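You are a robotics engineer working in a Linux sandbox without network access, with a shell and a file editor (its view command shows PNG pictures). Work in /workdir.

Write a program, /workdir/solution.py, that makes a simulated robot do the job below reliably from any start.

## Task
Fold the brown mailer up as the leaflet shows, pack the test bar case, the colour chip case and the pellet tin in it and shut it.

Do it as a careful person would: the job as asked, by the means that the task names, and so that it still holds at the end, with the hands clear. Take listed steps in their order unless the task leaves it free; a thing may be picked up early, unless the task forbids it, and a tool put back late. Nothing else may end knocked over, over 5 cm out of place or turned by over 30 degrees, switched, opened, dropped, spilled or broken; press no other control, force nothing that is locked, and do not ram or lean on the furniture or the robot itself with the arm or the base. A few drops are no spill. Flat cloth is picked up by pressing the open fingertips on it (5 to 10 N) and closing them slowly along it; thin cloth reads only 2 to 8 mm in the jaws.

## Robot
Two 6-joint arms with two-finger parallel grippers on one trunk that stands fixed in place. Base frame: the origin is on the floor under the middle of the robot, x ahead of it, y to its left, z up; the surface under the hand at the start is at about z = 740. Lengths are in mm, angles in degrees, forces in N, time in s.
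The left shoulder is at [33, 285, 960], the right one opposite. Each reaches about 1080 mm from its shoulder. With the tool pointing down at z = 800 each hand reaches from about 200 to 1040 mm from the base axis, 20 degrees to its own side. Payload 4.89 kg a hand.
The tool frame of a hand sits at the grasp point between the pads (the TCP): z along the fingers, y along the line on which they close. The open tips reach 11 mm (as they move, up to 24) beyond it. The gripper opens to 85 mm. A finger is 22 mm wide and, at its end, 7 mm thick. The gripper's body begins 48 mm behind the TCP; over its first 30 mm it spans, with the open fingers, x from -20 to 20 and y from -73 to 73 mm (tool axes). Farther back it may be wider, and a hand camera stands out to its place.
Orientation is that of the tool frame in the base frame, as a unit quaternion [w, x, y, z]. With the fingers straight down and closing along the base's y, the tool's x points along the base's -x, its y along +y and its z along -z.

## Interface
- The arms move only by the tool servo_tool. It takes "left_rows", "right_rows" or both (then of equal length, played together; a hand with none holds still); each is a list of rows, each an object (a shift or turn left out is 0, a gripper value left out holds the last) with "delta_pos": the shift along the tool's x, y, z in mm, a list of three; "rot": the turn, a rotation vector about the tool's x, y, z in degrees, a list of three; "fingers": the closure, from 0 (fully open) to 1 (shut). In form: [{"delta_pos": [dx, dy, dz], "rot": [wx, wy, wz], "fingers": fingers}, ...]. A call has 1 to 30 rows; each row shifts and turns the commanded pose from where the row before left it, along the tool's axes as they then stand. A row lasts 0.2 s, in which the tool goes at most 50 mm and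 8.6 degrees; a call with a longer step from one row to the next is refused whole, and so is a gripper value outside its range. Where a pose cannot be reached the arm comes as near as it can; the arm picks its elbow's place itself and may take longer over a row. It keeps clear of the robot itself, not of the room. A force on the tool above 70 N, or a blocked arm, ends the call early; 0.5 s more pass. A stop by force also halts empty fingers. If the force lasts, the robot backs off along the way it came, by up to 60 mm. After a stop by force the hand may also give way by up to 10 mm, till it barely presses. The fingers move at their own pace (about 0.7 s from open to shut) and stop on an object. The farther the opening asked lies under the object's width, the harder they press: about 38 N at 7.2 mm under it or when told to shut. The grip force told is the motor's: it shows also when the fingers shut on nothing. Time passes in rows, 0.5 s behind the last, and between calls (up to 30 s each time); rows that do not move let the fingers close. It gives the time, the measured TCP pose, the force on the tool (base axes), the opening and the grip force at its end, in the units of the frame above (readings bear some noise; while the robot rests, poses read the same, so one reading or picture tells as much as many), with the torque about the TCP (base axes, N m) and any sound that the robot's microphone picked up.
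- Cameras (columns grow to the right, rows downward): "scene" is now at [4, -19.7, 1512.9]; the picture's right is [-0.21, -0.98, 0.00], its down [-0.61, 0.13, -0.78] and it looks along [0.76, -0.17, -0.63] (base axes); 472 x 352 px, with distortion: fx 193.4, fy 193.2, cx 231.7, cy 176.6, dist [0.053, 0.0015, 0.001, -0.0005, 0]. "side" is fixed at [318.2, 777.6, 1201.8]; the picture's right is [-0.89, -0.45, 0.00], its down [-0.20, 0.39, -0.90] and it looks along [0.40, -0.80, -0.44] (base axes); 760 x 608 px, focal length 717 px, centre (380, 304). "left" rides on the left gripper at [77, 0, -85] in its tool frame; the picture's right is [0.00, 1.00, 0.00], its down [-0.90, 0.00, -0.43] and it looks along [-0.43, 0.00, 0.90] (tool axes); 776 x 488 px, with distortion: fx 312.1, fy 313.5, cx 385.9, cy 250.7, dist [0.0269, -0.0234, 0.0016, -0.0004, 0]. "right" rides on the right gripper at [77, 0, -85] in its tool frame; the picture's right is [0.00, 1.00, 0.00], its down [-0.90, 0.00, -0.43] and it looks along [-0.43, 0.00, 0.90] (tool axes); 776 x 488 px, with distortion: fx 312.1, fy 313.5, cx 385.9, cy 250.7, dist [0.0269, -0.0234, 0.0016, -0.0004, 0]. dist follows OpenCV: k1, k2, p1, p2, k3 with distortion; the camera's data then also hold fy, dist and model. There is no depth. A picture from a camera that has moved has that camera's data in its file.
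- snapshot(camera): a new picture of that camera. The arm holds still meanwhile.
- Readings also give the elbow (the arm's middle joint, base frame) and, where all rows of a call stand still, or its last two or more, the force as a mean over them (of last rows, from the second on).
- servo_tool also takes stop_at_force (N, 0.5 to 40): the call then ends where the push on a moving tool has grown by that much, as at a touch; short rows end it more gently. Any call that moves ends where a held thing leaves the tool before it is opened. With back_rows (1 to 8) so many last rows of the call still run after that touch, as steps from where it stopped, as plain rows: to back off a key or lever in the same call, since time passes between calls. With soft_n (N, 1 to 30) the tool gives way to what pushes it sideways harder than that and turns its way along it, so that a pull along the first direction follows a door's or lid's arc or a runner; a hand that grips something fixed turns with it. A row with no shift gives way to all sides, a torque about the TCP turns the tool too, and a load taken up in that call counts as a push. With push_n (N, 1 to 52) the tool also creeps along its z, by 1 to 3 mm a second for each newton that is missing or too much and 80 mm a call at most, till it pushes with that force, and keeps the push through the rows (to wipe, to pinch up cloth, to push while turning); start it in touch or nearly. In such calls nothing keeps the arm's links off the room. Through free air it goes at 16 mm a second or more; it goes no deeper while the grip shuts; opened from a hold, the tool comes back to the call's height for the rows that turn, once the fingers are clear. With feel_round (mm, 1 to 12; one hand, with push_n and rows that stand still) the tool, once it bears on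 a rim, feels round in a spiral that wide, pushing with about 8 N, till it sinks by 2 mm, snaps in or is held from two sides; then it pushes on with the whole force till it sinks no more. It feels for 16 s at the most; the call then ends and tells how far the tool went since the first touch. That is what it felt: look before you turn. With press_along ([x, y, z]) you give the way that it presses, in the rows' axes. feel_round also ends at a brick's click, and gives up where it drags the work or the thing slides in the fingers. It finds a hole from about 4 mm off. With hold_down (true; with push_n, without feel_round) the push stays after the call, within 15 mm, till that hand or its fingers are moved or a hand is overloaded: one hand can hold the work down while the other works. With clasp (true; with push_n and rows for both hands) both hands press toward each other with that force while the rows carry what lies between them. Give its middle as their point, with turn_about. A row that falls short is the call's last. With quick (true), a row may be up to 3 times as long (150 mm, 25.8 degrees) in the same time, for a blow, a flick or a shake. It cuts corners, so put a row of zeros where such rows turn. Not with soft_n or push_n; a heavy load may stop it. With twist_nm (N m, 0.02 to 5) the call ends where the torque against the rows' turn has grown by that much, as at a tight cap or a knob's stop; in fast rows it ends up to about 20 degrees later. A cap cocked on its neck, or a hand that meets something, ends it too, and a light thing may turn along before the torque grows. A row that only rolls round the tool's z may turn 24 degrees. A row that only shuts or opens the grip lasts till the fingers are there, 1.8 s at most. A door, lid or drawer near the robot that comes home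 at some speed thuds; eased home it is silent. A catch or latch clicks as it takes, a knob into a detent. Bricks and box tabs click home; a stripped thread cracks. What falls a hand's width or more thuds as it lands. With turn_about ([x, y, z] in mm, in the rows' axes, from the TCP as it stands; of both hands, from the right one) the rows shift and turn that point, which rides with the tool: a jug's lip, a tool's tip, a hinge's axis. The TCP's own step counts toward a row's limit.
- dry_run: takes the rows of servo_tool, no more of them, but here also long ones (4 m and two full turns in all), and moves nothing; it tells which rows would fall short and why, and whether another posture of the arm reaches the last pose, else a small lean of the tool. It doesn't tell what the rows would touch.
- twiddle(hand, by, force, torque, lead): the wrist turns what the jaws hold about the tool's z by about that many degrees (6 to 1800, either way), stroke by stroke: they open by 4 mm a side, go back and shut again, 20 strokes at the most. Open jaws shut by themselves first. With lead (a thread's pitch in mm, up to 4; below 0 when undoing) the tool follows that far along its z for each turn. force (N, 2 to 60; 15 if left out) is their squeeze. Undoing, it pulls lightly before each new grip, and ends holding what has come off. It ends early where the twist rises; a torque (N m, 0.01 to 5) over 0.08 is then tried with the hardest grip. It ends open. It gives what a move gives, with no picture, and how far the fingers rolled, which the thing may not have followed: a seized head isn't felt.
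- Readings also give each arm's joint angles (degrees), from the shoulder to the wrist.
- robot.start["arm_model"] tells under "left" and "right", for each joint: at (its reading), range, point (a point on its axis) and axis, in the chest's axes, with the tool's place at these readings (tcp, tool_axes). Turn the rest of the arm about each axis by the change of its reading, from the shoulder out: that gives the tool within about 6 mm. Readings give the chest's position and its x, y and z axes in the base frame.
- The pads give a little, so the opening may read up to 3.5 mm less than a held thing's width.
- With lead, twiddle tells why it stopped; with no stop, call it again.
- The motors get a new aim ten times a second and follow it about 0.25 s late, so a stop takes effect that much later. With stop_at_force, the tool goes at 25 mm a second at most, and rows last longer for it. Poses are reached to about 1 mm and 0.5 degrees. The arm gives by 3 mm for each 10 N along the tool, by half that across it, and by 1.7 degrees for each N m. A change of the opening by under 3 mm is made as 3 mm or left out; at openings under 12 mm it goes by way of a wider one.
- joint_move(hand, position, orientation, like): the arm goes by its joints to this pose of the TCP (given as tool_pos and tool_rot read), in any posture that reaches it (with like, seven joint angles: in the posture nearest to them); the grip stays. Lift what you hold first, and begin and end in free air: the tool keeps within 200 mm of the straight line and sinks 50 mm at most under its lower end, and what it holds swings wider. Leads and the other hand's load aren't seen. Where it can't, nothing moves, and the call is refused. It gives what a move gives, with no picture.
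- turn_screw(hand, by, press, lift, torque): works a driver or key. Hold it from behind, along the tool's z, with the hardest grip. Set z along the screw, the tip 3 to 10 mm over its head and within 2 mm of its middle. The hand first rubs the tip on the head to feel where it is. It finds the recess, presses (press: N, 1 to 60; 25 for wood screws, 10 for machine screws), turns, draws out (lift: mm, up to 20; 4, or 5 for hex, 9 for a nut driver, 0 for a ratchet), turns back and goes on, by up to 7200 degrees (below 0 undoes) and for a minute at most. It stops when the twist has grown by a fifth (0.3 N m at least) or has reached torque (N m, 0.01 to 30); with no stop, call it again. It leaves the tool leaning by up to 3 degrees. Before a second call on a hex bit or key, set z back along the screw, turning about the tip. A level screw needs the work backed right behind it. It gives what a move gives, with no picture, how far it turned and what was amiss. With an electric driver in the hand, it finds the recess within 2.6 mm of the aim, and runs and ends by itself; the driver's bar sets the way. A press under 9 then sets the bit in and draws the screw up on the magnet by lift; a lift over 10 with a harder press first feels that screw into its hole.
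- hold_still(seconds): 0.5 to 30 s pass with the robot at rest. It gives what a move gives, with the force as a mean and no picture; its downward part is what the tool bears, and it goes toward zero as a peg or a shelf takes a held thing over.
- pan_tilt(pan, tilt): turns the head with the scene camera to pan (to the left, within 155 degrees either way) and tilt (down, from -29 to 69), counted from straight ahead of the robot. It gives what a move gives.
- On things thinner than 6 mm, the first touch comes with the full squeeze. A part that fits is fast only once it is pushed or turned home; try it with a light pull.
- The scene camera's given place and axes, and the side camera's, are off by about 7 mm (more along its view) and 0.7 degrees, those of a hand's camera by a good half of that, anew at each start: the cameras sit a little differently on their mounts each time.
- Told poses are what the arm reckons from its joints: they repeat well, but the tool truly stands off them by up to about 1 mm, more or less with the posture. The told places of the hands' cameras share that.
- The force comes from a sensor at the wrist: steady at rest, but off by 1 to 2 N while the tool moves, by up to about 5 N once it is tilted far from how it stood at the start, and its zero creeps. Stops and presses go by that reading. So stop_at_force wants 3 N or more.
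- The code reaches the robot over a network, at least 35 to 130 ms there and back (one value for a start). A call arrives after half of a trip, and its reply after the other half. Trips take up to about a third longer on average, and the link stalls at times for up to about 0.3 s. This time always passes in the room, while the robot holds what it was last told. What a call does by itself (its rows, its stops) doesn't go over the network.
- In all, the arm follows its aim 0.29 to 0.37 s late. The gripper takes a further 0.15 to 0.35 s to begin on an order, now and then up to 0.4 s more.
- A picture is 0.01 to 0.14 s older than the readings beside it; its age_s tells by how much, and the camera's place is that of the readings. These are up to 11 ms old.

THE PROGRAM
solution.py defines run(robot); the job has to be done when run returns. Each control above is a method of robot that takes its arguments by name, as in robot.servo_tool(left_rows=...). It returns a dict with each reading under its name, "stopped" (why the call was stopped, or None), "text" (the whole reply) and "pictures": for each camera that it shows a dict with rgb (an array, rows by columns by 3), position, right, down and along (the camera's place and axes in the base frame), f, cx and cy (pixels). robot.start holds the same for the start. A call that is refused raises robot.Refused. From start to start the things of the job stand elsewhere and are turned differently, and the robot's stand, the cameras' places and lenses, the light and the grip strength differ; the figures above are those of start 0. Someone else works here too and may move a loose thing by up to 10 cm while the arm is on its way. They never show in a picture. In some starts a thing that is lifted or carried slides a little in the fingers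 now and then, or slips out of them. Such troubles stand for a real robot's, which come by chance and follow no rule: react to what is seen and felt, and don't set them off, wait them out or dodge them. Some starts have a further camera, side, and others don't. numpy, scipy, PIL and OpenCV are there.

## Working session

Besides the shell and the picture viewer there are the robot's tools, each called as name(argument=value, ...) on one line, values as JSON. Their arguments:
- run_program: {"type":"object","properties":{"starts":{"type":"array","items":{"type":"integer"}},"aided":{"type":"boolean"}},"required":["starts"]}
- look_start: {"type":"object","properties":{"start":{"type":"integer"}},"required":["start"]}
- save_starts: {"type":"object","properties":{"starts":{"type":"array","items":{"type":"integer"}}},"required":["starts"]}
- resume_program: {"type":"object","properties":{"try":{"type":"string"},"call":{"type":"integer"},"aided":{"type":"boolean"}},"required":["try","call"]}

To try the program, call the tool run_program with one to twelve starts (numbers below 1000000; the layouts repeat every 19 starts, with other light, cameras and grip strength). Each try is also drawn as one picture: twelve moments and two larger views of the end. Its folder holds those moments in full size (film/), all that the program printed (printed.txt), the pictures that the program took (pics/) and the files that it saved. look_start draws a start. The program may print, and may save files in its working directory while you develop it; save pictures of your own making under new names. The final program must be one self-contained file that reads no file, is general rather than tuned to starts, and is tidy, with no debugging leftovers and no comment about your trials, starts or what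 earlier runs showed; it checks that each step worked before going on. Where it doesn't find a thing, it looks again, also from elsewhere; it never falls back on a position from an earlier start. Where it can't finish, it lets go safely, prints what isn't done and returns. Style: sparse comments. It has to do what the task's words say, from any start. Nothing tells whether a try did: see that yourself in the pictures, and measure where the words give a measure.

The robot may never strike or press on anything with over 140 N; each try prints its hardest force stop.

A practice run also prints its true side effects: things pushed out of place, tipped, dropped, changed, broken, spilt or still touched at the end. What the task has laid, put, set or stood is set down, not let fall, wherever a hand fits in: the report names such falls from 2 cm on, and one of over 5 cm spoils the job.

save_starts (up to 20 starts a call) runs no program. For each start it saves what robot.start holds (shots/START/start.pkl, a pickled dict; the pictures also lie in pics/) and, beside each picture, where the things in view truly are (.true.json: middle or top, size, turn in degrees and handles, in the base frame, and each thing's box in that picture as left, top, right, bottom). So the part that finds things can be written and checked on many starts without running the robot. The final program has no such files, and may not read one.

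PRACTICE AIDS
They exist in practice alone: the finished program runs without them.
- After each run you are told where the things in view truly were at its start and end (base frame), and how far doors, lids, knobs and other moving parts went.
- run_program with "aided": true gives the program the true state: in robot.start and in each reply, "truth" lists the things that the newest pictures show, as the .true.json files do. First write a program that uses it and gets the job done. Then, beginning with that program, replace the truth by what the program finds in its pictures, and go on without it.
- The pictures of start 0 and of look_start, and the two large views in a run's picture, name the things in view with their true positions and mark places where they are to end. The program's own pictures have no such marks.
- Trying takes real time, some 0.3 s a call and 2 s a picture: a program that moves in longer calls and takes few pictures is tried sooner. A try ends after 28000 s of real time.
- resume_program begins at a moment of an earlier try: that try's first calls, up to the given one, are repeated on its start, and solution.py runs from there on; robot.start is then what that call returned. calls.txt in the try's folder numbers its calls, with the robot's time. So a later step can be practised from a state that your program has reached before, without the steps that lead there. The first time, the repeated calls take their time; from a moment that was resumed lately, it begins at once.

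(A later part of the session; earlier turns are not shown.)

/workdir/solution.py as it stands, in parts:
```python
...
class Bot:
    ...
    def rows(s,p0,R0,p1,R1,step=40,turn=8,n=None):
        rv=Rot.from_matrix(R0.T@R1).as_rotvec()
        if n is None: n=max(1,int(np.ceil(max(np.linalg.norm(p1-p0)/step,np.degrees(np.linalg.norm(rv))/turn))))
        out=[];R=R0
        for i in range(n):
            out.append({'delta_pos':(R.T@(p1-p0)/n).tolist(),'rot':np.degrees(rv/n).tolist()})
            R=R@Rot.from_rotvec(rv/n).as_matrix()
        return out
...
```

run_program(starts=[0], aided=true)

```text
start 0: the program ran to its end; ended at 28 s after 19 calls; force stops 0; side effects: none; picture: runs/003_start0/film.png
truly, at the start (base frame, mm): brown mailer middle [683.0, -95.0, 741.0], turned -75.0 degrees; test bar case middle [701.0, 358.0, 749.0], turned 173.0 degrees; brown mailer inside top [687.0, -94.0, 743.0], turned -75.0 degrees; colour chip case middle [714.0, 210.0, 748.0], turned 110.0 degrees; pellet tin middle [647.0, -422.0, 749.0], turned -138.0 degrees; brown mailer right front ear middle [631.0, -234.0, 741.0], turned to -0.0 degrees (shut 90.0, open 0.0); brown mailer right inner wall middle [736.0, -287.0, 741.0], turned to 0.0 degrees (shut 90.0, open 0.0); brown mailer right wall top middle [727.0, -254.0, 741.0], turned to 0.0 degrees (shut 90.0, open 0.0); brown mailer right outer wall middle [718.0, -221.0, 741.0], turned to -0.0 degrees (shut 90.0, open 0.0); brown mailer front wall middle [598.0, -119.0, 741.0], turned to 0.0 degrees (shut 90.0, open 0.0); brown mailer left inner wall middle [630.0, 97.0, 741.0], turned to 0.0 degrees (shut 90.0, open 0.0); brown mailer right back ear middle [798.0, -188.0,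 741.0], turned to 0.0 degrees (shut 90.0, open 0.0); brown mailer left wall top middle [639.0, 64.0, 741.0], turned to 0.0 degrees (shut 90.0, open 0.0); brown mailer left front ear middle [568.0, -3.0, 741.0], turned to -0.0 degrees (shut 90.0, open 0.0); brown mailer left outer wall middle [648.0, 30.0, 741.0], turned to -0.0 degrees (shut 90.0, open 0.0); brown mailer left back ear middle [735.0, 43.0, 741.0], turned to 0.0 degrees (shut 90.0, open 0.0)
truly, at the end (base frame, mm): brown mailer middle [700.0, -42.0, 741.0], turned -77.0 degrees; test bar case middle [701.0, 358.0, 749.0], turned 173.0 degrees; brown mailer inside top [704.0, -41.0, 743.0], turned -77.0 degrees; colour chip case middle [718.0, 213.0, 748.0], turned 111.0 degrees; pellet tin middle [647.0, -422.0, 749.0], turned -138.0 degrees; brown mailer back wall middle [786.0, -23.0, 741.0], turned to 0.0 degrees (shut 90.0, open 0.0); brown mailer left outer wall middle [671.0, 85.0, 742.0], turned to 0.0 degrees (shut 90.0, open 0.0); brown mailer front wall middle [614.0, -62.0, 742.0], turned to 0.1 degrees (shut 90.0, open 0.0); brown mailer left back ear middle [758.0, 94.0, 742.0], turned to 0.0 degrees (shut 90.0, open 0.0); brown mailer left front ear middle [589.0, 56.0, 742.0], turned to 0.0 degrees (shut 90.0, open 0.0); brown mailer left wall top middle [663.0, 119.0, 742.0], turned to 0.0 degrees (shut 90.0, open 0.0); brown mailer right outer wall middle [729.0, -169.0, 742.0], turned to 0.1 degrees (shut 90.0, open 0.0); brown mailer lid middle [870.0, -4.0, 742.0], turned to 0.0 degrees (shut 90.0, open 0.0); brown mailer left inner wall middle [656.0, 152.0, 742.0], turned to 0.0 degrees (shut 90.0, open 0.0); brown mailer right back ear middle [811.0, -140.0, 742.0], turned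 to 0.0 degrees (shut 90.0, open 0.0); brown mailer left lid wing middle [846.0, 104.0, 742.0], turned to 0.1 degrees (shut 90.0, open 0.0)
truly, parts that move: brown mailer right front ear turns from 90 (shut) to 0 (open) degrees: -0 at the start, -0 to -0 on the way, 0 at the end; brown mailer right inner wall turns from 90 (shut) to 0 (open) degrees: 0 at the start, 0 to 0 on the way, 0 at the end; brown mailer right wall top turns from 90 (shut) to 0 (open) degrees: 0 at the start, 0 to 0 on the way, -0 at the end; brown mailer right outer wall turns from 90 (shut) to 0 (open) degrees: -0 at the start, -0 to 0.1 on the way, 0.1 at the end; brown mailer front wall turns from 90 (shut) to 0 (open) degrees: 0 at the start, 0 to 0.1 on the way, 0.1 at the end; brown mailer left inner wall turns from 90 (shut) to 0 (open) degrees: 0 at the start, 0 to 0 on the way, 0 at the end; brown mailer right back ear turns from 90 (shut) to 0 (open) degrees: 0 at the start, 0 to 0 on the way, 0 at the end; brown mailer left wall top turns from 90 (shut) to 0 (open) degrees: 0 at the start, 0 to 0 on the way, 0 at the end
as much as was asked; the commanded pose now lies on the row's line, as far along as the tool got
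push           t=22.5 | l p=[ 526.7  192.3 1061.1] F=[0.6 0.  0.4] o=85.1 | r p=[682.8 -95.  753.7] F=[-2.2 -0.2  9.6] o=85.6 
time: 22.5
left_tool_pos: [526.7, 192.3, 1061.1]
left_tool_rot: [0.0, 0.0, 1.0, 0.0]
left_ft_force: [0.6, 0.0, 0.4]
left_mean force: [0.12, -0.05, 0.24]
left_moment: [0.0, 0.09, -0.01]
left_opening: 85.1
left_gripper_force: 0.0
left_joint angles: [11.1, 2.5, 0.0, 99.5, 102.1, 90.0, 11.1]
left_elbow: [77.0, 409.9, 1385.0]
right_tool_pos: [682.8, -95.0, 753.7]
right_tool_rot: [0.0, -0.002, 1.0, 0.0]
right_ft_force: [-2.2, -0.2, 9.6]
right_mean force: [-1.86, 0.12, 8.08]
right_moment: [-0.19, 0.09, 0.0]
right_opening: 85.6
right_gripper_force: 0.0
right_joint angles: [16.5, 45.1, 0.0, 87.4, 132.4, 90.0, 16.4]
right_elbow: [345.9, -328.1, 1260.1]
right joints allow a turn about the tool's z of: [150.0, -190.0]
chest position: [-0.5, -0.0, 959.9]
chest axes: [[1.0, 0.0, 0.0003], [0.0, 1.0, 0.0], [-0.0003, 0.0, 1.0]]
head pan, tilt: [-12.3, 38.8]
   T [683.0, -95.0, 741.0] -75.0 0 {}
turn           t=24.3 | l p=[ 526.7  192.3 1061. ] F=[-0.2  0.   0.5] o=85.1 | r p=[683.8 -95.  753.4] F=[-0.5  0.2  9.7] o=86.0 
   T [683.0, -95.0, 741.0] -75.0 0 {}
   T [683.0, -95.0, 741.0] -75.0 0 {}
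drag           t=26.9 | l p=[ 526.7  192.3 1061.1] F=[ 0.1 -0.4 -0.1] o=85.1 | r p=[707.   -9.4 753.1] F=[-0.6 -2.8  9.2] o=86.0 
time: 26.9
left_tool_pos: [526.7, 192.3, 1061.1]
left_tool_rot: [0.0, 0.0, 1.0, 0.0]
left_ft_force: [0.1, -0.4, -0.1]
left_moment: [0.06, 0.03, -0.01]
left_opening: 85.1
left_gripper_force: 0.0
left_joint angles: [11.1, 2.5, 0.0, 99.5, 102.1, 90.0, 11.1]
left_elbow: [77.0, 409.9, 1385.0]
right_tool_pos: [707.0, -9.4, 753.1]
right_tool_rot: [0.0, 0.13, 0.991, -0.006]
right_ft_force: [-0.6, -2.8, 9.2]
right_moment: [-0.33, 0.07, -0.02]
right_opening: 86.0
right_gripper_force: 2.1
right_joint angles: [22.5, 52.1, 0.0, 73.0, 124.9, 90.5, 37.5]
right_elbow: [367.1, -285.0, 1221.2]
right joints allow a turn about the tool's z of: [130.0, -210.0]
chest position: [-0.5, -0.0, 959.9]
chest axes: [[1.0, 0.0, 0.0003], [0.0, 1.0, 0.0], [-0.0003, 0.0, 1.0]]
head pan, tilt: [-12.3, 38.8]
   T [700.0, -42.0, 741.0] -77.0 0 {}
   T [700.0, -42.0, 741.0] -77.0 0 {}
up             t=28.3 | l p=[ 526.9  192.2 1060.9] F=[ 0.2 -0.2  0.5] o=85.1 | r p=[706.1  -8.1 808.6] F=[-0.3  0.3  0.1] o=85.1 
   T [700.0, -42.0, 741.0] -77.0 0 {}
33.752272844314575
```

```bash
cd /workdir; head -40 runs/003_start0/printed.txt
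```

```text
above          t=2.6 | l p=[ 527.   192.4 1060.9] F=[0.2 0.3 0.3] o=85.1 | r p=[682.9 -94.2 799.4] F=[-0.3  0.1 -0.1] o=0.0 
above          t=3.5 | l p=[ 526.9  192.2 1060.9] F=[0.4 0.3 0.4] o=85.1 | r p=[683.  -95.3 775.3] F=[ 0.4  0.5 -0.1] o=0.0 
stopped stopped in row 7 (right hand): the force on the tool changed by as much as was asked; the commanded pose now lies on the row's line, as far along as the tool got
touch          t=5.4 | l p=[ 526.9  192.3 1060.9] F=[-0.1  0.   0.2] o=85.1 | r p=[682.7 -95.3 766.9] F=[0.2 0.5 1.7] o=0.0 stopped in row 7 (right hand): the force on the tool changed by as much as was asked; the commanded pose now lies on the row's line, as far along as the tool got
time: 5.4
left_tool_pos: [526.9, 192.3, 1060.9]
left_tool_rot: [0.0, 0.0, 1.0, 0.0]
left_ft_force: [-0.1, 0.0, 0.2]
left_moment: [0.01, -0.02, 0.0]
left_opening: 85.1
left_gripper_force: 0.1
left_joint angles: [11.1, 2.5, 0.0, 99.5, 102.1, 90.0, 11.1]
left_elbow: [77.0, 409.9, 1385.0]
right_tool_pos: [682.7, -95.3, 766.9]
right_tool_rot: [0.001, 0.001, 1.0, 0.0]
right_ft_force: [0.2, 0.5, 1.7]
right_moment: [-0.07, -0.01, 0.01]
right_opening: 0.0
right_gripper_force: 27.9
right_joint angles: [16.6, 43.8, 0.0, 87.4, 131.2, 90.0, 16.7]
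right_elbow: [340.0, -329.1, 1267.0]
right joints allow a turn about the tool's z of: [150.0, -190.0]
chest position: [-0.3, -0.0, 959.9]
chest axes: [[1.0, 0.0, 0.0], [0.0, 1.0, 0.0], [0.0, 0.0, 1.0]]
head pan, tilt: [-12.3, 38.8]
stopped in row 7 (right hand): the force on the tool changed by as much as was asked; the commanded pose now lies on the row's line, as far along as the tool got
zero           t=6.8 | l p=[ 526.9  192.3 1060.9] F=[ 0.1  0.  -0.1] o=85.1 | r p=[682.7 -95.3 766.9] F=[-0.4  0.5  1.5] o=0.0 
+2             t=8.2 | l p=[ 526.8  192.3 1061. ] F=[ 0.2 -0.2  0.1] o=85.1 | r p=[682.7 -95.3 766.8] F=[-1.1  0.1  5.4] o=0.0 
zero           t=9.5 | l p=[ 526.8  192.3 1061. ] F=[0.3 0.1 0. ] o=85.1 | r p=[682.7 -95.3 766.8] F=[-1.1 -0.1  5. ] o=0.0 
zero           t=10.8 | l p=[ 526.8  192.3 1061. ] F=[0.  0.2 0.4] o=85.1 | r p=[682.7 -95.3 766.8] F=[-1.2 -0.2  5.3] o=0.0 
+2             t=12.2 | l p=[ 526.7  192.3 1061.1] F=[0.1 0.2 0.1] o=85.1 | r p=[682.7 -95.3 766.7] F=[-2.5 -0.7  9.7] o=0.0 
zero           t=13.5 | l p=[ 526.7  192.3 1061. ] F=[0.  0.2 0.4] o=85.1 | r p=[682.7 -95.3 766.7] F=[-2.4 -0.5  9.5] o=0.0 
-4             t=14.9 | l p=[ 526.9  192.3 1060.9] F=[0.2 0.  0.5] o=85.1 | r p=[682.7 -95.3 766.9] F=[0.2 0.4 1.8] o=0.0 
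open           t=16.6 | l p=[ 526.9  192.3 1060.9] F=[0.1 0.  0.1] o=85.1 | r p=[682.9 -95.1 786.7] F=[0.5 0.  0.2] o=85.1 
stopped stopped in row 20 (right hand): the force on the tool changed by as much as was asked; the commanded pose now lies on the row's line, as far along as the tool got
touch          t=21.2 | l p=[ 526.9  192.3 1060.9] F=[-0.1  0.   0.1] o=85.1 | r p=[682.7 -95.  754. ] F=[0.2 0.7 1.1] o=85.1 stopped in row 20 (right hand): the force on the tool changed by as much as was asked; the commanded pose now lies on the row's line, as far along as the tool got
push           t=22.5 | l p=[ 526.7  192.3 1061.1] F=[0.6 0.  0.4] o=85.1 | r p=[682.8 -95.  753.7] F=[-2.2 -0.2  9.6] o=85.6 
time: 22.5
left_tool_pos: [526.7, 192.3, 1061.1]
left_tool_rot: [0.0, 0.0, 1.0, 0.0]
```

```bash
cd /workdir; cat > dev/lib1.py <<'E'
import numpy as np, pickle, time
from scipy.spatial.transform import Rotation as Rot
from PIL import Image
np.set_printoptions(precision=1, suppress=True, linewidth=200)
def q2R(q): return Rot.from_quat([q[1],q[2],q[3],q[0]]).as_matrix()
def R2q(R):
    x,y,z,w=Rot.from_matrix(R).as_quat(); return [w,x,y,z]
def unit(v): v=np.asarray(v,float); return v/np.linalg.norm(v)
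def A(*v): return np.array(v,float)
def frame(z,x):
    z=unit(z); x=np.asarray(x,float); x=unit(x-z*(x@z)); return np.c_[x,np.cross(z,x),z]
def rot(axis,deg): return Rot.from_rotvec(unit(axis)*np.radians(deg)).as_matrix()
def cs(d): return np.cos(np.radians(d)),np.sin(np.radians(d))
X,Y,Z=np.eye(3)
DOWN=frame(-Z,-X)
TIP=24.2
class Bot:
    """Poses are given in the box frame (origin on the table under the base's middle)."""
    def __init__(s,robot):
        s.r=robot; s.last=robot.start; s.cmd={}
        for h in ('left','right'): s.sync(h)
        s.setbox([0,0,0],0)
    def setbox(s,c,yaw): s.c=A(*c); s.B=rot(Z,yaw)
    def meas(s,h): return np.array(s.last[h+'_tool_pos']),q2R(s.last[h+'_tool_rot'])
    def sync(s,h): s.cmd[h]=s.meas(h)
    def loc(s,p,R): return s.B.T@(p-s.c),s.B.T@R
    def here(s,h): return s.loc(*s.cmd[h])
    def force(s,h): return s.B.T@np.array(s.last.get(h+'_mean force',s.last[h+'_ft_force']))
    def play(s,left=None,right=None,step=40,turn=8,rest=0,**kw):
        ways={h:w for h,w in (('left',left),('right',right)) if w}
        n=max(len(w) for w in ways.values()); rows={h:[] for h in ways}; poses={h:[] for h in ways}
        cur={h:s.cmd[h] for h in ways}
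        for i in range(n):
            tgt={};m=1
            for h,w in ways.items():
                wp=w[min(i,len(w)-1)]
                p1=s.c+s.B@np.asarray(wp[0],float); R1=cur[h][1] if wp[1] is None else s.B@wp[1]
                rv=Rot.from_matrix(cur[h][1].T@R1).as_rotvec()
                m=max(m,int(np.ceil(max(np.linalg.norm(p1-cur[h][0])/step,np.degrees(np.linalg.norm(rv))/turn)-1e-6)))
                tgt[h]=(p1,rv,wp[2] if len(wp)>2 else None)
            for h,(p1,rv,f) in tgt.items():
                p,R=cur[h]; d=(p1-p)/m; dR=Rot.from_rotvec(rv/m).as_matrix()
                for k in range(m):
                    row={'delta_pos':(R.T@d).tolist(),'rot':np.degrees(rv/m).tolist()}
                    if f is not None: row['fingers']=float(f)
                    p=p+d; R=R@dR; rows[h].append(row); poses[h].append((p,R))
                cur[h]=(p,R)
        for h in ways:
            rows[h]+=[{}]*rest; poses[h]+=[cur[h]]*rest
        N=len(next(iter(rows.values())))
        for i in range(0,N,30):
            s.last=s.r.servo_tool(**{h+'_rows':rows[h][i:i+30] for h in ways},**kw)
            if s.last['stopped']:
                if 'as much as was asked' not in s.last['stopped']: print('STOP',s.last['stopped'])
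                for h in ways: s.sync(h)
                return False
            extra=[l for l in s.last['text'].split('\n') if not l.startswith(('left','right','time','chest','head'))]
            if extra: print('NOTE',extra)
            for h in ways: s.cmd[h]=poses[h][min(i+30,N)-1]
        return True
    def go(s,h,p,R=None,f=None,**kw): return s.play(**{h:[(p,R,f)]},**kw)
    def tip(s,h,p,R,f=None,L=TIP,**kw): return s.go(h,A(*p)-R[:,2]*L,R,f,**kw)
    def by(s,h,d,**kw): return s.go(h,s.here(h)[0]+A(*d),**kw)
    def show(s,tag=''):
        r=s.last; o=f"{tag:10s} t={r['time']:.1f}"
        for h in ('left','right'):
            p,R=s.loc(*s.meas(h))
            o+=f" | {h[0]} tip={p+R[:,2]*TIP} F={s.force(h)} o={r[h+'_opening']}"
        print(o,'STOPPED' if r['stopped'] else '')
    def truth(s,cam=None,tag=''):
        r=s.r.snapshot(camera=cam) if cam else s.last
        th={t['name'].replace('brown mailer ',''):t for t in r['truth']}
        m=th.get('brown mailer',{})
        ab=lambda n:''.join(w[0] for w in n.split()).upper() if ' ' in n else n
        print('   T',tag,m.get('centre'),m.get('yaw'),m.get('tilt'),' '.join(f"{ab(n)}={t['now']:.1f}" for n,t in sorted(th.items()) if 'now' in t and abs(t['now'])>0.5))
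        return th
    def truebox(s,th=None):
        th=th or {t['name'].replace('brown mailer ',''):t for t in s.last['truth']}
        loc={'front wall':(0,-56.5),'back wall':(0,56.5),'right outer wall':(98.3,0),'left outer wall':(-98.3,0)}
        m=th['brown mailer']; c=A(*m['centre'][:2]); yaw=m['yaw']
        ys=[]
        for n,q in (('right outer wall',(1,0)),('left outer wall',(-1,0)),('front wall',(0,-1)),('back wall',(0,1))):
            if n in th:
                d=A(*th[n]['pivot'][:2])-c; ys.append((np.degrees(np.arctan2(d[1],d[0])-np.arctan2(q[1],q[0]))-yaw+180)%360-180)
        s.setbox([c[0],c[1],740],yaw+(np.clip(np.mean(ys),-.5,.5) if ys else 0))
E
cat > dev/e3.py <<'E'
def run(robot):
    b=Bot(robot); t0=time.time()
    b.setbox([683,-95,740],-74.6)
    RL=rot(Y,-35)@frame(-Z,-X); RR=frame(-Z,X)
    b.play(left=[(A(-40,0,60)-RL[:,2]*TIP,RL,1)],right=[(A(45,-135,60)-RR[:,2]*TIP,RR,1)]); b.show('above')
    b.tip('left',[-40,0,14],RL); b.tip('left',[-40,0,0],RL,step=2,stop_at_force=4); b.show('touch')
    b.by('left',[0,0,-5],rest=2); b.show('press')
    b.tip('right',[45,-135,6],RR); b.tip('right',[45,-135,-4],RR,step=1,stop_at_force=3); b.show('table')
    b.by('right',[0,0,0.6],rest=2); b.show('up')
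    b.by('right',[0,15,0],step=1,stop_at_force=3); b.show('edge'); b.truth('side')
    b.by('right',[0,1.0,0],rest=2); b.show('edge')
    p0=b.here('right')[0]
    for a in (3,6,10,15,20,30,40,50,60):
        c,s=cs(a)
        b.go('right',p0+A(0,63*(1-c),63*s),step=3,rest=2); b.show(f'a{a}'); b.truth()
    b.truth('side')
    b.by('right',[0,-30,0],step=5); b.truth('side')
    print(time.time()-t0)
E
cat dev/lib1.py dev/e3.py > solution.py
```

```text
(no output)
```

run_program(starts=[0], aided=true)

```text
start 0: the program ran to its end; ended at 36 s after 22 calls; force stops 0; side effects: parcel is still touched; picture: runs/004_start0/film.png
truly, at the start (base frame, mm): brown mailer middle [683.0, -95.0, 741.0], turned -75.0 degrees; test bar case middle [701.0, 358.0, 749.0], turned 173.0 degrees; brown mailer inside top [687.0, -94.0, 743.0], turned -75.0 degrees; colour chip case middle [714.0, 210.0, 748.0], turned 110.0 degrees; pellet tin middle [647.0, -422.0, 749.0], turned -138.0 degrees; brown mailer right front ear middle [631.0, -234.0, 741.0], turned to -0.0 degrees (shut 90.0, open 0.0); brown mailer right inner wall middle [736.0, -287.0, 741.0], turned to 0.0 degrees (shut 90.0, open 0.0); brown mailer right wall top middle [727.0, -254.0, 741.0], turned to 0.0 degrees (shut 90.0, open 0.0); brown mailer right outer wall middle [718.0, -221.0, 741.0], turned to -0.0 degrees (shut 90.0, open 0.0); brown mailer front wall middle [598.0, -119.0, 741.0], turned to 0.0 degrees (shut 90.0, open 0.0); brown mailer left inner wall middle [630.0, 97.0, 741.0], turned to 0.0 degrees (shut 90.0, open 0.0); brown mailer right back ear middle [798.0, -188.0, 741.0], turned to 0.0 degrees (shut 90.0, open 0.0); brown mailer left wall top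 middle [639.0, 64.0, 741.0], turned to 0.0 degrees (shut 90.0, open 0.0); brown mailer left front ear middle [568.0, -3.0, 741.0], turned to -0.0 degrees (shut 90.0, open 0.0); brown mailer left outer wall middle [648.0, 30.0, 741.0], turned to -0.0 degrees (shut 90.0, open 0.0); brown mailer left back ear middle [735.0, 43.0, 741.0], turned to 0.0 degrees (shut 90.0, open 0.0)
truly, at the end (base frame, mm): brown mailer middle [688.0, -94.0, 741.0], turned -73.0 degrees; test bar case middle [701.0, 358.0, 749.0], turned 173.0 degrees; brown mailer inside top [692.0, -93.0, 743.0], turned -73.0 degrees; colour chip case middle [714.0, 210.0, 748.0], turned 110.0 degrees; pellet tin middle [647.0, -422.0, 749.0], turned -138.0 degrees; brown mailer left outer wall middle [651.0, 31.0, 741.0], turned to 0.0 degrees (shut 90.0, open 0.0); brown mailer front wall middle [604.0, -119.0, 742.0], turned to 0.0 degrees (shut 90.0, open 0.0); brown mailer left front ear middle [570.0, -4.0, 742.0], turned to 0.0 degrees (shut 90.0, open 0.0); brown mailer back wall middle [772.0, -69.0, 741.0], turned to -0.0 degrees (shut 90.0, open 0.0); brown mailer left wall top middle [641.0, 64.0, 742.0], turned to -0.0 degrees (shut 90.0, open 0.0); brown mailer left back ear middle [737.0, 46.0, 742.0], turned to 0.0 degrees (shut 90.0, open 0.0); brown mailer right front ear middle [639.0, -233.0, 742.0], turned to 0.0 degrees (shut 90.0, open 0.0); brown mailer left inner wall middle [631.0, 97.0, 741.0], turned to -0.0 degrees (shut 90.0, open 0.0); brown mailer right outer wall middle [725.0, -218.0, 741.0], turned to 0.0 degrees (shut 90.0, open 0.0); brown mailer lid middle [855.0, -44.0, 741.0], turned to -0.0 degrees (shut 90.0, open 0.0); brown mailer left lid wing middle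 [824.0, 62.0, 741.0], turned to 0.0 degrees (shut 90.0, open 0.0)
truly, parts that move: brown mailer right front ear turns from 90 (shut) to 0 (open) degrees: -0 at the start, -0 to -0 on the way, 0 at the end; brown mailer right inner wall turns from 90 (shut) to 0 (open) degrees: 0 at the start, 0 to 0 on the way, 0 at the end; brown mailer right wall top turns from 90 (shut) to 0 (open) degrees: 0 at the start, 0 to 0 on the way, -0 at the end; brown mailer right outer wall turns from 90 (shut) to 0 (open) degrees: -0 at the start, -0 to -0 on the way, 0 at the end; brown mailer front wall turns from 90 (shut) to 0 (open) degrees: 0 at the start, 0 to 0.1 on the way, 0 at the end; brown mailer left inner wall turns from 90 (shut) to 0 (open) degrees: 0 at the start, 0 to 0 on the way, -0 at the end; brown mailer right back ear turns from 90 (shut) to 0 (open) degrees: 0 at the start, 0 to 0 on the way, 0 at the end; brown mailer left wall top turns from 90 (shut) to 0 (open) degrees: 0 at the start, 0 to 0 on the way, -0 at the end
.6 | l tip=[-40.6   0.1  60.3] F=[-0.9 -0.8 -1.7] o=0.0 | r tip=[  45.  -135.8   60.2] F=[-0.4  0.2  0. ] o=0.0 
touch      t=6.5 | l tip=[-40.6   0.2   8.8] F=[-0.  -0.4 -0.5] o=0.0 | r tip=[  45.  -135.8   60.2] F=[-0.3 -0.   0.3] o=0.0 STOPPED
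press      t=7.9 | l tip=[-40.5   0.3   8.6] F=[-1.9 -2.4  7.8] o=0.0 | r tip=[  44.9 -136.    60.3] F=[-0.2  0.1  0.2] o=0.0 
table      t=11.6 | l tip=[-40.5   0.3   8.9] F=[-0.7 -0.9  0.3] o=0.0 | r tip=[  44.8 -135.8   -0.2] F=[-0.5  0.2  1.7] o=0.0 STOPPED
up         t=13.0 | l tip=[-40.5   0.3   8.9] F=[-0.4 -0.5 -0.2] o=0.0 | r tip=[  44.8 -135.8   -0.2] F=[-0.4  0.1  1. ] o=0.0 
edge       t=16.7 | l tip=[-40.7   0.4   8.9] F=[-0.8 -0.1 -0.6] o=0.0 | r tip=[  45.2 -120.9   -0.1] F=[-0.  -1.1  0.3] o=0.0 
   T  [687.0, -94.0, 741.0] -74.0 0 
edge       t=18.2 | l tip=[-40.6   0.3   8.9] F=[-0.9 -0.3 -0.4] o=0.0 | r tip=[  44.6 -119.7    0. ] F=[ 0.1 -1.   0.3] o=0.0 
a3         t=19.7 | l tip=[-40.6   0.3   8.9] F=[-0.8 -0.4 -0.3] o=0.0 | r tip=[  44.6 -119.6    3.4] F=[-0.4 -0.1  0.1] o=0.0 
   T  [688.0, -94.0, 741.0] -73.0 0 
a6         t=21.3 | l tip=[-40.6   0.3   8.9] F=[-0.8 -0.5 -0.4] o=0.0 | r tip=[  44.7 -119.9    6.4] F=[-0.7  0.5  0.1] o=0.0 
   T  [688.0, -94.0, 741.0] -73.0 0 
a10        t=22.8 | l tip=[-40.6   0.3   8.9] F=[-0.8 -0.5 -0.4] o=0.0 | r tip=[  44.8 -119.3   11.3] F=[-0.3 -0.  -0.2] o=0.0 
   T  [688.0, -94.0, 741.0] -73.0 0 
a15        t=24.4 | l tip=[-40.6   0.3   8.9] F=[-0.8 -0.5 -0.4] o=0.0 | r tip=[  44.8 -118.    16.1] F=[ 0.1 -0.  -0.1] o=0.0 
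   T  [688.0, -94.0, 741.0] -73.0 0 
a20        t=25.9 | l tip=[-40.6   0.3   8.9] F=[-0.8 -0.6 -0.4] o=0.0 | r tip=[  44.9 -115.5   21.2] F=[ 0.6 -0.3  0.1] o=0.0 
   T  [688.0, -94.0, 741.0] -73.0 0 
a30        t=27.9 | l tip=[-40.6   0.3   8.9] F=[-0.8 -0.5 -0.4] o=0.0 | r tip=[  44.8 -111.5   30.9] F=[-0.4  0.3 -0.4] o=0.0 
   T  [688.0, -94.0, 741.0] -73.0 0 
a40        t=29.8 | l tip=[-40.6   0.3   8.9] F=[-0.8 -0.6 -0.4] o=0.0 | r tip=[  45.  -105.3   40.7] F=[-0.3 -0.5  0. ] o=0.0 
   T  [688.0, -94.0, 741.0] -73.0 0 
a50        t=31.8 | l tip=[-40.6   0.3   8.9] F=[-0.8 -0.6 -0.4] o=0.0 | r tip=[ 44.8 -97.2  48.3] F=[-0.1 -0.2 -0.4] o=0.0 
   T  [688.0, -94.0, 741.0] -73.0 0 
a60        t=33.8 | l tip=[-40.6   0.3   8.9] F=[-0.8 -0.6 -0.4] o=0.0 | r tip=[ 44.8 -88.4  54.3] F=[-0.2  0.7 -0. ] o=0.0 
   T  [688.0, -94.0, 741.0] -73.0 0 
   T  [688.0, -94.0, 741.0] -73.0 0 
   T  [688.0, -94.0, 741.0] -73.0 0 
46.5204062461853
```

```bash
cd /workdir; cat $(ls -d runs/* | tail -1)/printed.txt
```

```text
above      t=3.6 | l tip=[-40.6   0.1  60.3] F=[-0.9 -0.8 -1.7] o=0.0 | r tip=[  45.  -135.8   60.2] F=[-0.4  0.2  0. ] o=0.0 
touch      t=6.5 | l tip=[-40.6   0.2   8.8] F=[-0.  -0.4 -0.5] o=0.0 | r tip=[  45.  -135.8   60.2] F=[-0.3 -0.   0.3] o=0.0 STOPPED
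press      t=7.9 | l tip=[-40.5   0.3   8.6] F=[-1.9 -2.4  7.8] o=0.0 | r tip=[  44.9 -136.    60.3] F=[-0.2  0.1  0.2] o=0.0 
table      t=11.6 | l tip=[-40.5   0.3   8.9] F=[-0.7 -0.9  0.3] o=0.0 | r tip=[  44.8 -135.8   -0.2] F=[-0.5  0.2  1.7] o=0.0 STOPPED
up         t=13.0 | l tip=[-40.5   0.3   8.9] F=[-0.4 -0.5 -0.2] o=0.0 | r tip=[  44.8 -135.8   -0.2] F=[-0.4  0.1  1. ] o=0.0 
edge       t=16.7 | l tip=[-40.7   0.4   8.9] F=[-0.8 -0.1 -0.6] o=0.0 | r tip=[  45.2 -120.9   -0.1] F=[-0.  -1.1  0.3] o=0.0 
   T  [687.0, -94.0, 741.0] -74.0 0 
edge       t=18.2 | l tip=[-40.6   0.3   8.9] F=[-0.9 -0.3 -0.4] o=0.0 | r tip=[  44.6 -119.7    0. ] F=[ 0.1 -1.   0.3] o=0.0 
a3         t=19.7 | l tip=[-40.6   0.3   8.9] F=[-0.8 -0.4 -0.3] o=0.0 | r tip=[  44.6 -119.6    3.4] F=[-0.4 -0.1  0.1] o=0.0 
   T  [688.0, -94.0, 741.0] -73.0 0 
a6         t=21.3 | l tip=[-40.6   0.3   8.9] F=[-0.8 -0.5 -0.4] o=0.0 | r tip=[  44.7 -119.9    6.4] F=[-0.7  0.5  0.1] o=0.0 
   T  [688.0, -94.0, 741.0] -73.0 0 
a10        t=22.8 | l tip=[-40.6   0.3   8.9] F=[-0.8 -0.5 -0.4] o=0.0 | r tip=[  44.8 -119.3   11.3] F=[-0.3 -0.  -0.2] o=0.0 
   T  [688.0, -94.0, 741.0] -73.0 0 
a15        t=24.4 | l tip=[-40.6   0.3   8.9] F=[-0.8 -0.5 -0.4] o=0.0 | r tip=[  44.8 -118.    16.1] F=[ 0.1 -0.  -0.1] o=0.0 
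   T  [688.0, -94.0, 741.0] -73.0 0 
a20        t=25.9 | l tip=[-40.6   0.3   8.9] F=[-0.8 -0.6 -0.4] o=0.0 | r tip=[  44.9 -115.5   21.2] F=[ 0.6 -0.3  0.1] o=0.0 
   T  [688.0, -94.0, 741.0] -73.0 0 
a30        t=27.9 | l tip=[-40.6   0.3   8.9] F=[-0.8 -0.5 -0.4] o=0.0 | r tip=[  44.8 -111.5   30.9] F=[-0.4  0.3 -0.4] o=0.0 
   T  [688.0, -94.0, 741.0] -73.0 0 
a40        t=29.8 | l tip=[-40.6   0.3   8.9] F=[-0.8 -0.6 -0.4] o=0.0 | r tip=[  45.  -105.3   40.7] F=[-0.3 -0.5  0. ] o=0.0 
   T  [688.0, -94.0, 741.0] -73.0 0 
a50        t=31.8 | l tip=[-40.6   0.3   8.9] F=[-0.8 -0.6 -0.4] o=0.0 | r tip=[ 44.8 -97.2  48.3] F=[-0.1 -0.2 -0.4] o=0.0 
   T  [688.0, -94.0, 741.0] -73.0 0 
a60        t=33.8 | l tip=[-40.6   0.3   8.9] F=[-0.8 -0.6 -0.4] o=0.0 | r tip=[ 44.8 -88.4  54.3] F=[-0.2  0.7 -0. ] o=0.0 
   T  [688.0, -94.0, 741.0] -73.0 0 
   T  [688.0, -94.0, 741.0] -73.0 0 
   T  [688.0, -94.0, 741.0] -73.0 0 
46.5204062461853
```

```bash
cd /workdir; cat >> dev/lib1.py <<'E'
    def hold(s,h,n):
        s.last=s.r.servo_tool(**{h+'_rows':[{}]*3},push_n=n,hold_down=True); s.sync(h)
E
cat > dev/e3.py <<'E'
def run(robot):
    b=Bot(robot); t0=time.time()
    b.setbox([683,-95,740],-74.6)
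    RL=rot(Y,-30)@frame(-Z,-X); RR=frame(-Z,X)
    b.play(left=[(A(-30,20,60)-RL[:,2]*TIP,RL,0.5)],right=[(A(40,-135,60)-RR[:,2]*TIP,RR,1)]); b.show('above')
    b.tip('left',[-30,20,14],RL); b.tip('left',[-30,20,-5],RL,step=2,stop_at_force=4); b.show('touch')
    b.hold('left',25); b.show('press')
    b.tip('right',[40,-135,6],RR); b.show('down'); b.tip('right',[40,-135,-4],RR,step=1,stop_at_force=3); b.show('table')
    b.by('right',[0,0,0.9],rest=2); b.show('up')
    b.by('right',[0,15,0],step=1,stop_at_force=3); b.show('edge'); b.truth('side')
    b.by('right',[0,1.0,0],rest=2); b.show('edge')
    p0=b.here('right')[0]
    for a in (3,6,10,15,20,30,40,50,60):
        c,s=cs(a)
        b.go('right',p0+A(0,63*(1-c),63*s),step=3,rest=2); b.show(f'a{a}'); b.truth()
    b.truth('side')
    b.by('right',[0,-30,0],step=5); b.truth('side')
    print(time.time()-t0)
E
cat dev/lib1.py dev/e3.py > solution.py
```

```text
(no output)
```

run_program(starts=[0], aided=true)

```text
start 0: the program ran to its end; ended at 36 s after 22 calls; force stops 0; side effects: parcel is still touched; picture: runs/005_start0/film.png
truly, at the start (base frame, mm): brown mailer middle [683.0, -95.0, 741.0], turned -75.0 degrees; test bar case middle [701.0, 358.0, 749.0], turned 173.0 degrees; brown mailer inside top [687.0, -94.0, 743.0], turned -75.0 degrees; colour chip case middle [714.0, 210.0, 748.0], turned 110.0 degrees; pellet tin middle [647.0, -422.0, 749.0], turned -138.0 degrees; brown mailer right front ear middle [631.0, -234.0, 741.0], turned to -0.0 degrees (shut 90.0, open 0.0); brown mailer right inner wall middle [736.0, -287.0, 741.0], turned to 0.0 degrees (shut 90.0, open 0.0); brown mailer right wall top middle [727.0, -254.0, 741.0], turned to 0.0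 degrees (shut 90.0, open 0.0); brown mailer right outer wall middle [718.0, -221.0, 741.0], turned to -0.0 degrees (shut 90.0, open 0.0); brown mailer front wall middle [598.0, -119.0, 741.0], turned to 0.0 degrees (shut 90.0, open 0.0); brown mailer left inner wall middle [630.0, 97.0, 741.0], turned to 0.0 degrees (shut 90.0, open 0.0); brown mailer right back ear middle [798.0, -188.0, 741.0], turned to 0.0 degrees (shut 90.0, open 0.0); brown mailer left wall top middle [639.0, 64.0, 741.0], turned to 0.0 degrees (shut 90.0, open 0.0); brown mailer left front ear middle [568.0, -3.0, 741.0], turned to -0.0 degrees (shut 90.0, open 0.0); brown mailer left outer wall middle [648.0, 30.0, 741.0], turned to -0.0 degrees (shut 90.0, open 0.0); brown mailer left back ear middle [735.0, 43.0, 741.0], turned to 0.0 degrees (shut 90.0, open 0.0)
truly, at the end (base frame, mm): brown mailer middle [686.0, -100.0, 741.0], turned -75.0 degrees; test bar case middle [701.0, 358.0, 749.0], turned 173.0 degrees; brown mailer inside top [689.0, -99.0, 743.0], turned -75.0 degrees; colour chip case middle [714.0, 210.0, 748.0], turned 110.0 degrees; pellet tin middle [647.0, -422.0, 749.0], turned -138.0 degrees; brown mailer back wall middle [771.0, -77.0, 741.0], turned to 0.0 degrees (shut 90.0, open 0.0); brown mailer front wall middle [601.0, -124.0, 741.0], turned to 0.0 degrees (shut 90.0, open 0.0); brown mailer left outer wall middle [651.0, 25.0, 741.0], turned to 0.0 degrees (shut 90.0, open 0.0); brown mailer left back ear middle [737.0, 38.0, 742.0], turned to 0.0 degrees (shut 90.0, open 0.0); brown mailer right front ear middle [634.0, -239.0, 742.0], turned to 0.0 degrees (shut 90.0, open 0.0); brown mailer left wall top middle [642.0, 59.0, 742.0], turned to -0.0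 degrees (shut 90.0, open 0.0); brown mailer left front ear middle [570.0, -8.0, 742.0], turned to 0.0 degrees (shut 90.0, open 0.0); brown mailer left inner wall middle [632.0, 92.0, 742.0], turned to -0.0 degrees (shut 90.0, open 0.0); brown mailer lid middle [854.0, -54.0, 742.0], turned to -0.0 degrees (shut 90.0, open 0.0); brown mailer left lid wing middle [825.0, 53.0, 741.0], turned to 0.0 degrees (shut 90.0, open 0.0); brown mailer right outer wall middle [720.0, -226.0, 742.0], turned to 0.0 degrees (shut 90.0, open 0.0)
truly, parts that move: brown mailer right front ear turns from 90 (shut) to 0 (open) degrees: -0 at the start, -0 to -0 on the way, 0 at the end; brown mailer right inner wall turns from 90 (shut) to 0 (open) degrees: 0 at the start, 0 to 0 on the way, 0 at the end; brown mailer right wall top turns from 90 (shut) to 0 (open) degrees: 0 at the start, 0 to 0 on the way, 0 at the end; brown mailer right outer wall turns from 90 (shut) to 0 (open) degrees: -0 at the start, -0 to -0 on the way, 0 at the end; brown mailer front wall turns from 90 (shut) to 0 (open) degrees: 0 at the start, 0 to 0 on the way, 0 at the end; brown mailer left inner wall turns from 90 (shut) to 0 (open) degrees: 0 at the start, 0 to 0 on the way, -0 at the end; brown mailer right back ear turns from 90 (shut) to 0 (open) degrees: 0 at the start, 0 to 0 on the way, 0 at the end; brown mailer left wall top turns from 90 (shut) to 0 (open) degrees: 0 at the start, 0 to 0 on the way, -0 at the end
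8 -0.9 -0.5] o=42.5 | r tip=[  39.9 -135.9   59.9] F=[-0.1  0.   0.4] o=0.0 STOPPED
press      t=8.1 | l tip=[-25.6  21.8   5.9] F=[-6.6 -2.  13.2] o=43.6 | r tip=[  39.7 -135.9   60.1] F=[-0.2  0.1  0.5] o=0.0 
down       t=9.2 | l tip=[-25.1  21.8   5.9] F=[-9.9 -2.6 23.1] o=44.0 | r tip=[  39.7 -135.7    6.3] F=[-0.4  0.2  0.5] o=0.0 
table      t=11.7 | l tip=[-24.9  21.7   5.9] F=[-10.3  -2.7  22.7] o=44.0 | r tip=[  38.9 -136.3    0. ] F=[-0.8  0.   0.3] o=0.0 STOPPED
up         t=13.1 | l tip=[-24.9  21.8   5.9] F=[-9.6 -2.6 23. ] o=44.0 | r tip=[  39.1 -135.9    0.5] F=[-0.7 -0.1  0.1] o=0.0 
edge       t=16.6 | l tip=[-24.7  21.8   5.9] F=[-9.1 -2.6 22.6] o=44.0 | r tip=[  39.3 -122.9    1.7] F=[0.2 0.1 3.6] o=0.0 STOPPED
   T  [685.0, -100.0, 741.0] -74.0 0 
edge       t=18.1 | l tip=[-24.6  21.8   5.9] F=[-9.  -2.3 22.8] o=44.0 | r tip=[  39.3 -122.9    1.6] F=[-0.4 -2.6  4.4] o=0.0 
a3         t=19.6 | l tip=[-24.6  21.8   5.9] F=[-9.  -2.6 22.9] o=44.0 | r tip=[  39.2 -122.5    3.7] F=[-0.3 -0.5  0.2] o=0.0 
   T  [685.0, -100.0, 741.0] -74.0 0 
a6         t=21.2 | l tip=[-24.5  21.8   5.9] F=[-8.9 -2.5 22.9] o=44.0 | r tip=[  39.  -122.9    7.1] F=[-0.5  0.3 -0. ] o=0.0 
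   T  [685.0, -100.0, 741.0] -75.0 0 
a10        t=22.7 | l tip=[-24.5  21.8   5.9] F=[-8.7 -2.4 22.9] o=44.0 | r tip=[  39.5 -122.1   11.6] F=[-0.2 -0.1 -0.3] o=0.0 
   T  [685.0, -100.0, 741.0] -75.0 0 
a15        t=24.3 | l tip=[-24.3  21.8   5.7] F=[-8.5 -2.4 22.9] o=44.0 | r tip=[  38.9 -120.8   16.6] F=[-0.2  0.1 -0.2] o=0.0 
   T  [685.0, -100.0, 741.0] -75.0 0 
a20        t=25.8 | l tip=[-24.3  21.9   5.7] F=[-8.4 -2.4 22.9] o=44.0 | r tip=[  39.4 -119.1   22.2] F=[ 0.5 -0.6  0.4] o=0.0 
   T  [686.0, -100.0, 741.0] -75.0 0 
a30        t=27.8 | l tip=[-24.2  21.9   5.7] F=[-8.1 -2.4 22.9] o=44.0 | r tip=[  39.9 -114.4   32. ] F=[-0.4  0.2 -0.1] o=0.0 
   T  [686.0, -100.0, 741.0] -75.0 0 
a40        t=29.7 | l tip=[-24.2  21.9   5.7] F=[-8.  -2.4 22.8] o=44.0 | r tip=[  39.5 -108.3   40.7] F=[-0.3 -0.2  0.4] o=0.0 
   T  [686.0, -100.0, 741.0] -75.0 0 
a50        t=31.7 | l tip=[-24.1  21.8   5.7] F=[-7.9 -2.3 22.9] o=44.0 | r tip=[ 39.1 -99.9  48.5] F=[ 0.  -0.2 -0.3] o=0.0 
   T  [686.0, -100.0, 741.0] -75.0 0 
a60        t=33.6 | l tip=[-24.1  21.8   5.7] F=[-7.8 -2.3 22.8] o=44.0 | r tip=[ 39.6 -91.4  54.8] F=[-0.3  0.5 -0.4] o=0.0 
   T  [686.0, -100.0, 741.0] -75.0 0 
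   T  [686.0, -100.0, 741.0] -75.0 0 
   T  [686.0, -100.0, 741.0] -75.0 0 
52.062188148498535
```

```bash
cd /workdir; cat > dev/e4.py <<'E'
def run(robot):
    b=Bot(robot); t0=time.time()
    b.setbox([0,0,740],0)
    # look at right fingers with the left camera
    RR=frame(-Z,-X)
    b.play(left=[(A(600,60,200),frame(A(0,-1,-0.45),Z),0)],right=[(A(600,-60,180),frame(-Z,Y),1)])
    b.truth('left')
    b.go('right',[600,-60,180],frame(-Z,Y),0.5,rest=4); b.truth('left')
    b.go('right',[600,-60,180],frame(-Z,-X),1,rest=4); b.truth('left')
    b.play(left=[(A(600,300,300),DOWN,0)],right=[(A(800,-420,100),DOWN,1)])
    for a in (0,5,10,15,20,30,40,50,60):
        R=rot(X,a)@DOWN
        b.tip('right',[800,-420,14],R); b.tip('right',[800,-420,-5],R,step=1.5,stop_at_force=3); b.show(f'tilt {a}')
        b.by('right',[0,0,12])
    print(time.time()-t0)
E
cat dev/lib1.py dev/e4.py > solution.py
```

```text
(no output)
```

run_program(starts=[0])

```text
start 0: the program crashed; ended at 4 s after 2 calls; force stops 0; side effects: none; picture: runs/006_start0/film.png
truly, at the start (base frame, mm): brown mailer middle [683.0, -95.0, 741.0], turned -75.0 degrees; test bar case middle [701.0, 358.0, 749.0], turned 173.0 degrees; brown mailer inside top [687.0, -94.0, 743.0], turned -75.0 degrees; colour chip case middle [714.0, 210.0, 748.0], turned 110.0 degrees; pellet tin middle [647.0, -422.0, 749.0], turned -138.0 degrees; brown mailer right front ear middle [631.0, -234.0, 741.0], turned to -0.0 degrees (shut 90.0, open 0.0); brown mailer right inner wall middle [736.0, -287.0, 741.0], turned to 0.0 degrees (shut 90.0, open 0.0); brown mailer right wall top middle [727.0, -254.0, 741.0], turned to 0.0 degrees (shut 90.0, open 0.0); brown mailer right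 outer wall middle [718.0, -221.0, 741.0], turned to -0.0 degrees (shut 90.0, open 0.0); brown mailer front wall middle [598.0, -119.0, 741.0], turned to 0.0 degrees (shut 90.0, open 0.0); brown mailer left inner wall middle [630.0, 97.0, 741.0], turned to 0.0 degrees (shut 90.0, open 0.0); brown mailer right back ear middle [798.0, -188.0, 741.0], turned to 0.0 degrees (shut 90.0, open 0.0); brown mailer left wall top middle [639.0, 64.0, 741.0], turned to 0.0 degrees (shut 90.0, open 0.0); brown mailer left front ear middle [568.0, -3.0, 741.0], turned to -0.0 degrees (shut 90.0, open 0.0); brown mailer left outer wall middle [648.0, 30.0, 741.0], turned to -0.0 degrees (shut 90.0, open 0.0); brown mailer left back ear middle [735.0, 43.0, 741.0], turned to 0.0 degrees (shut 90.0, open 0.0)
truly, at the end (base frame, mm): brown mailer middle [683.0, -95.0, 741.0], turned -75.0 degrees; test bar case middle [701.0, 358.0, 749.0], turned 173.0 degrees; brown mailer inside top [687.0, -94.0, 743.0], turned -75.0 degrees; colour chip case middle [714.0, 210.0, 748.0], turned 110.0 degrees; pellet tin middle [647.0, -422.0, 749.0], turned -138.0 degrees; brown mailer front wall middle [598.0, -119.0, 741.0], turned to 0.0 degrees (shut 90.0, open 0.0); brown mailer left front ear middle [568.0, -3.0, 741.0], turned to -0.0 degrees (shut 90.0, open 0.0); brown mailer left wall top middle [639.0, 64.0, 741.0], turned to 0.0 degrees (shut 90.0, open 0.0); brown mailer left inner wall middle [630.0, 97.0, 741.0], turned to 0.0 degrees (shut 90.0, open 0.0); brown mailer left outer wall middle [648.0, 30.0, 741.0], turned to -0.0 degrees (shut 90.0, open 0.0); brown mailer left back ear middle [735.0, 43.0, 741.0], turned to 0.0 degrees (shut 90.0, open 0.0); brown mailer back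 wall middle [768.0, -72.0, 741.0], turned to -0.0 degrees (shut 90.0, open 0.0); brown mailer right front ear middle [631.0, -234.0, 741.0], turned to -0.0 degrees (shut 90.0, open 0.0); brown mailer right outer wall middle [718.0, -221.0, 741.0], turned to -0.0 degrees (shut 90.0, open 0.0); brown mailer right wall top middle [727.0, -254.0, 741.0], turned to 0.0 degrees (shut 90.0, open 0.0); brown mailer right back ear middle [798.0, -188.0, 741.0], turned to 0.0 degrees (shut 90.0, open 0.0)
truly, parts that move: brown mailer right front ear turns from 90 (shut) to 0 (open) degrees: -0 at the start, -0 to -0 on the way, -0 at the end; brown mailer right inner wall turns from 90 (shut) to 0 (open) degrees: 0 at the start, 0 to 0 on the way, 0 at the end; brown mailer right wall top turns from 90 (shut) to 0 (open) degrees: 0 at the start, 0 to 0 on the way, 0 at the end; brown mailer right outer wall turns from 90 (shut) to 0 (open) degrees: -0 at the start, -0 to -0 on the way, -0 at the end; brown mailer front wall turns from 90 (shut) to 0 (open) degrees: 0 at the start, 0 to 0 on the way, 0 at the end; brown mailer left inner wall turns from 90 (shut) to 0 (open) degrees: 0 at the start, 0 to 0 on the way, 0 at the end; brown mailer right back ear turns from 90 (shut) to 0 (open) degrees: 0 at the start, 0 to 0 on the way, 0 at the end; brown mailer left wall top turns from 90 (shut) to 0 (open) degrees: 0 at the start, 0 to 0 on the way, 0 at the end
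Traceback (most recent call last):
  File "solution.py", line 94, in run
    b.truth('left')
    ~~~~~~~^^^^^^^^
  File "solution.py", line 72, in truth
    th={t['name'].replace('brown mailer ',''):t for t in r['truth']}
                                                         ~^^^^^^^^^
KeyError: 'truth'
```

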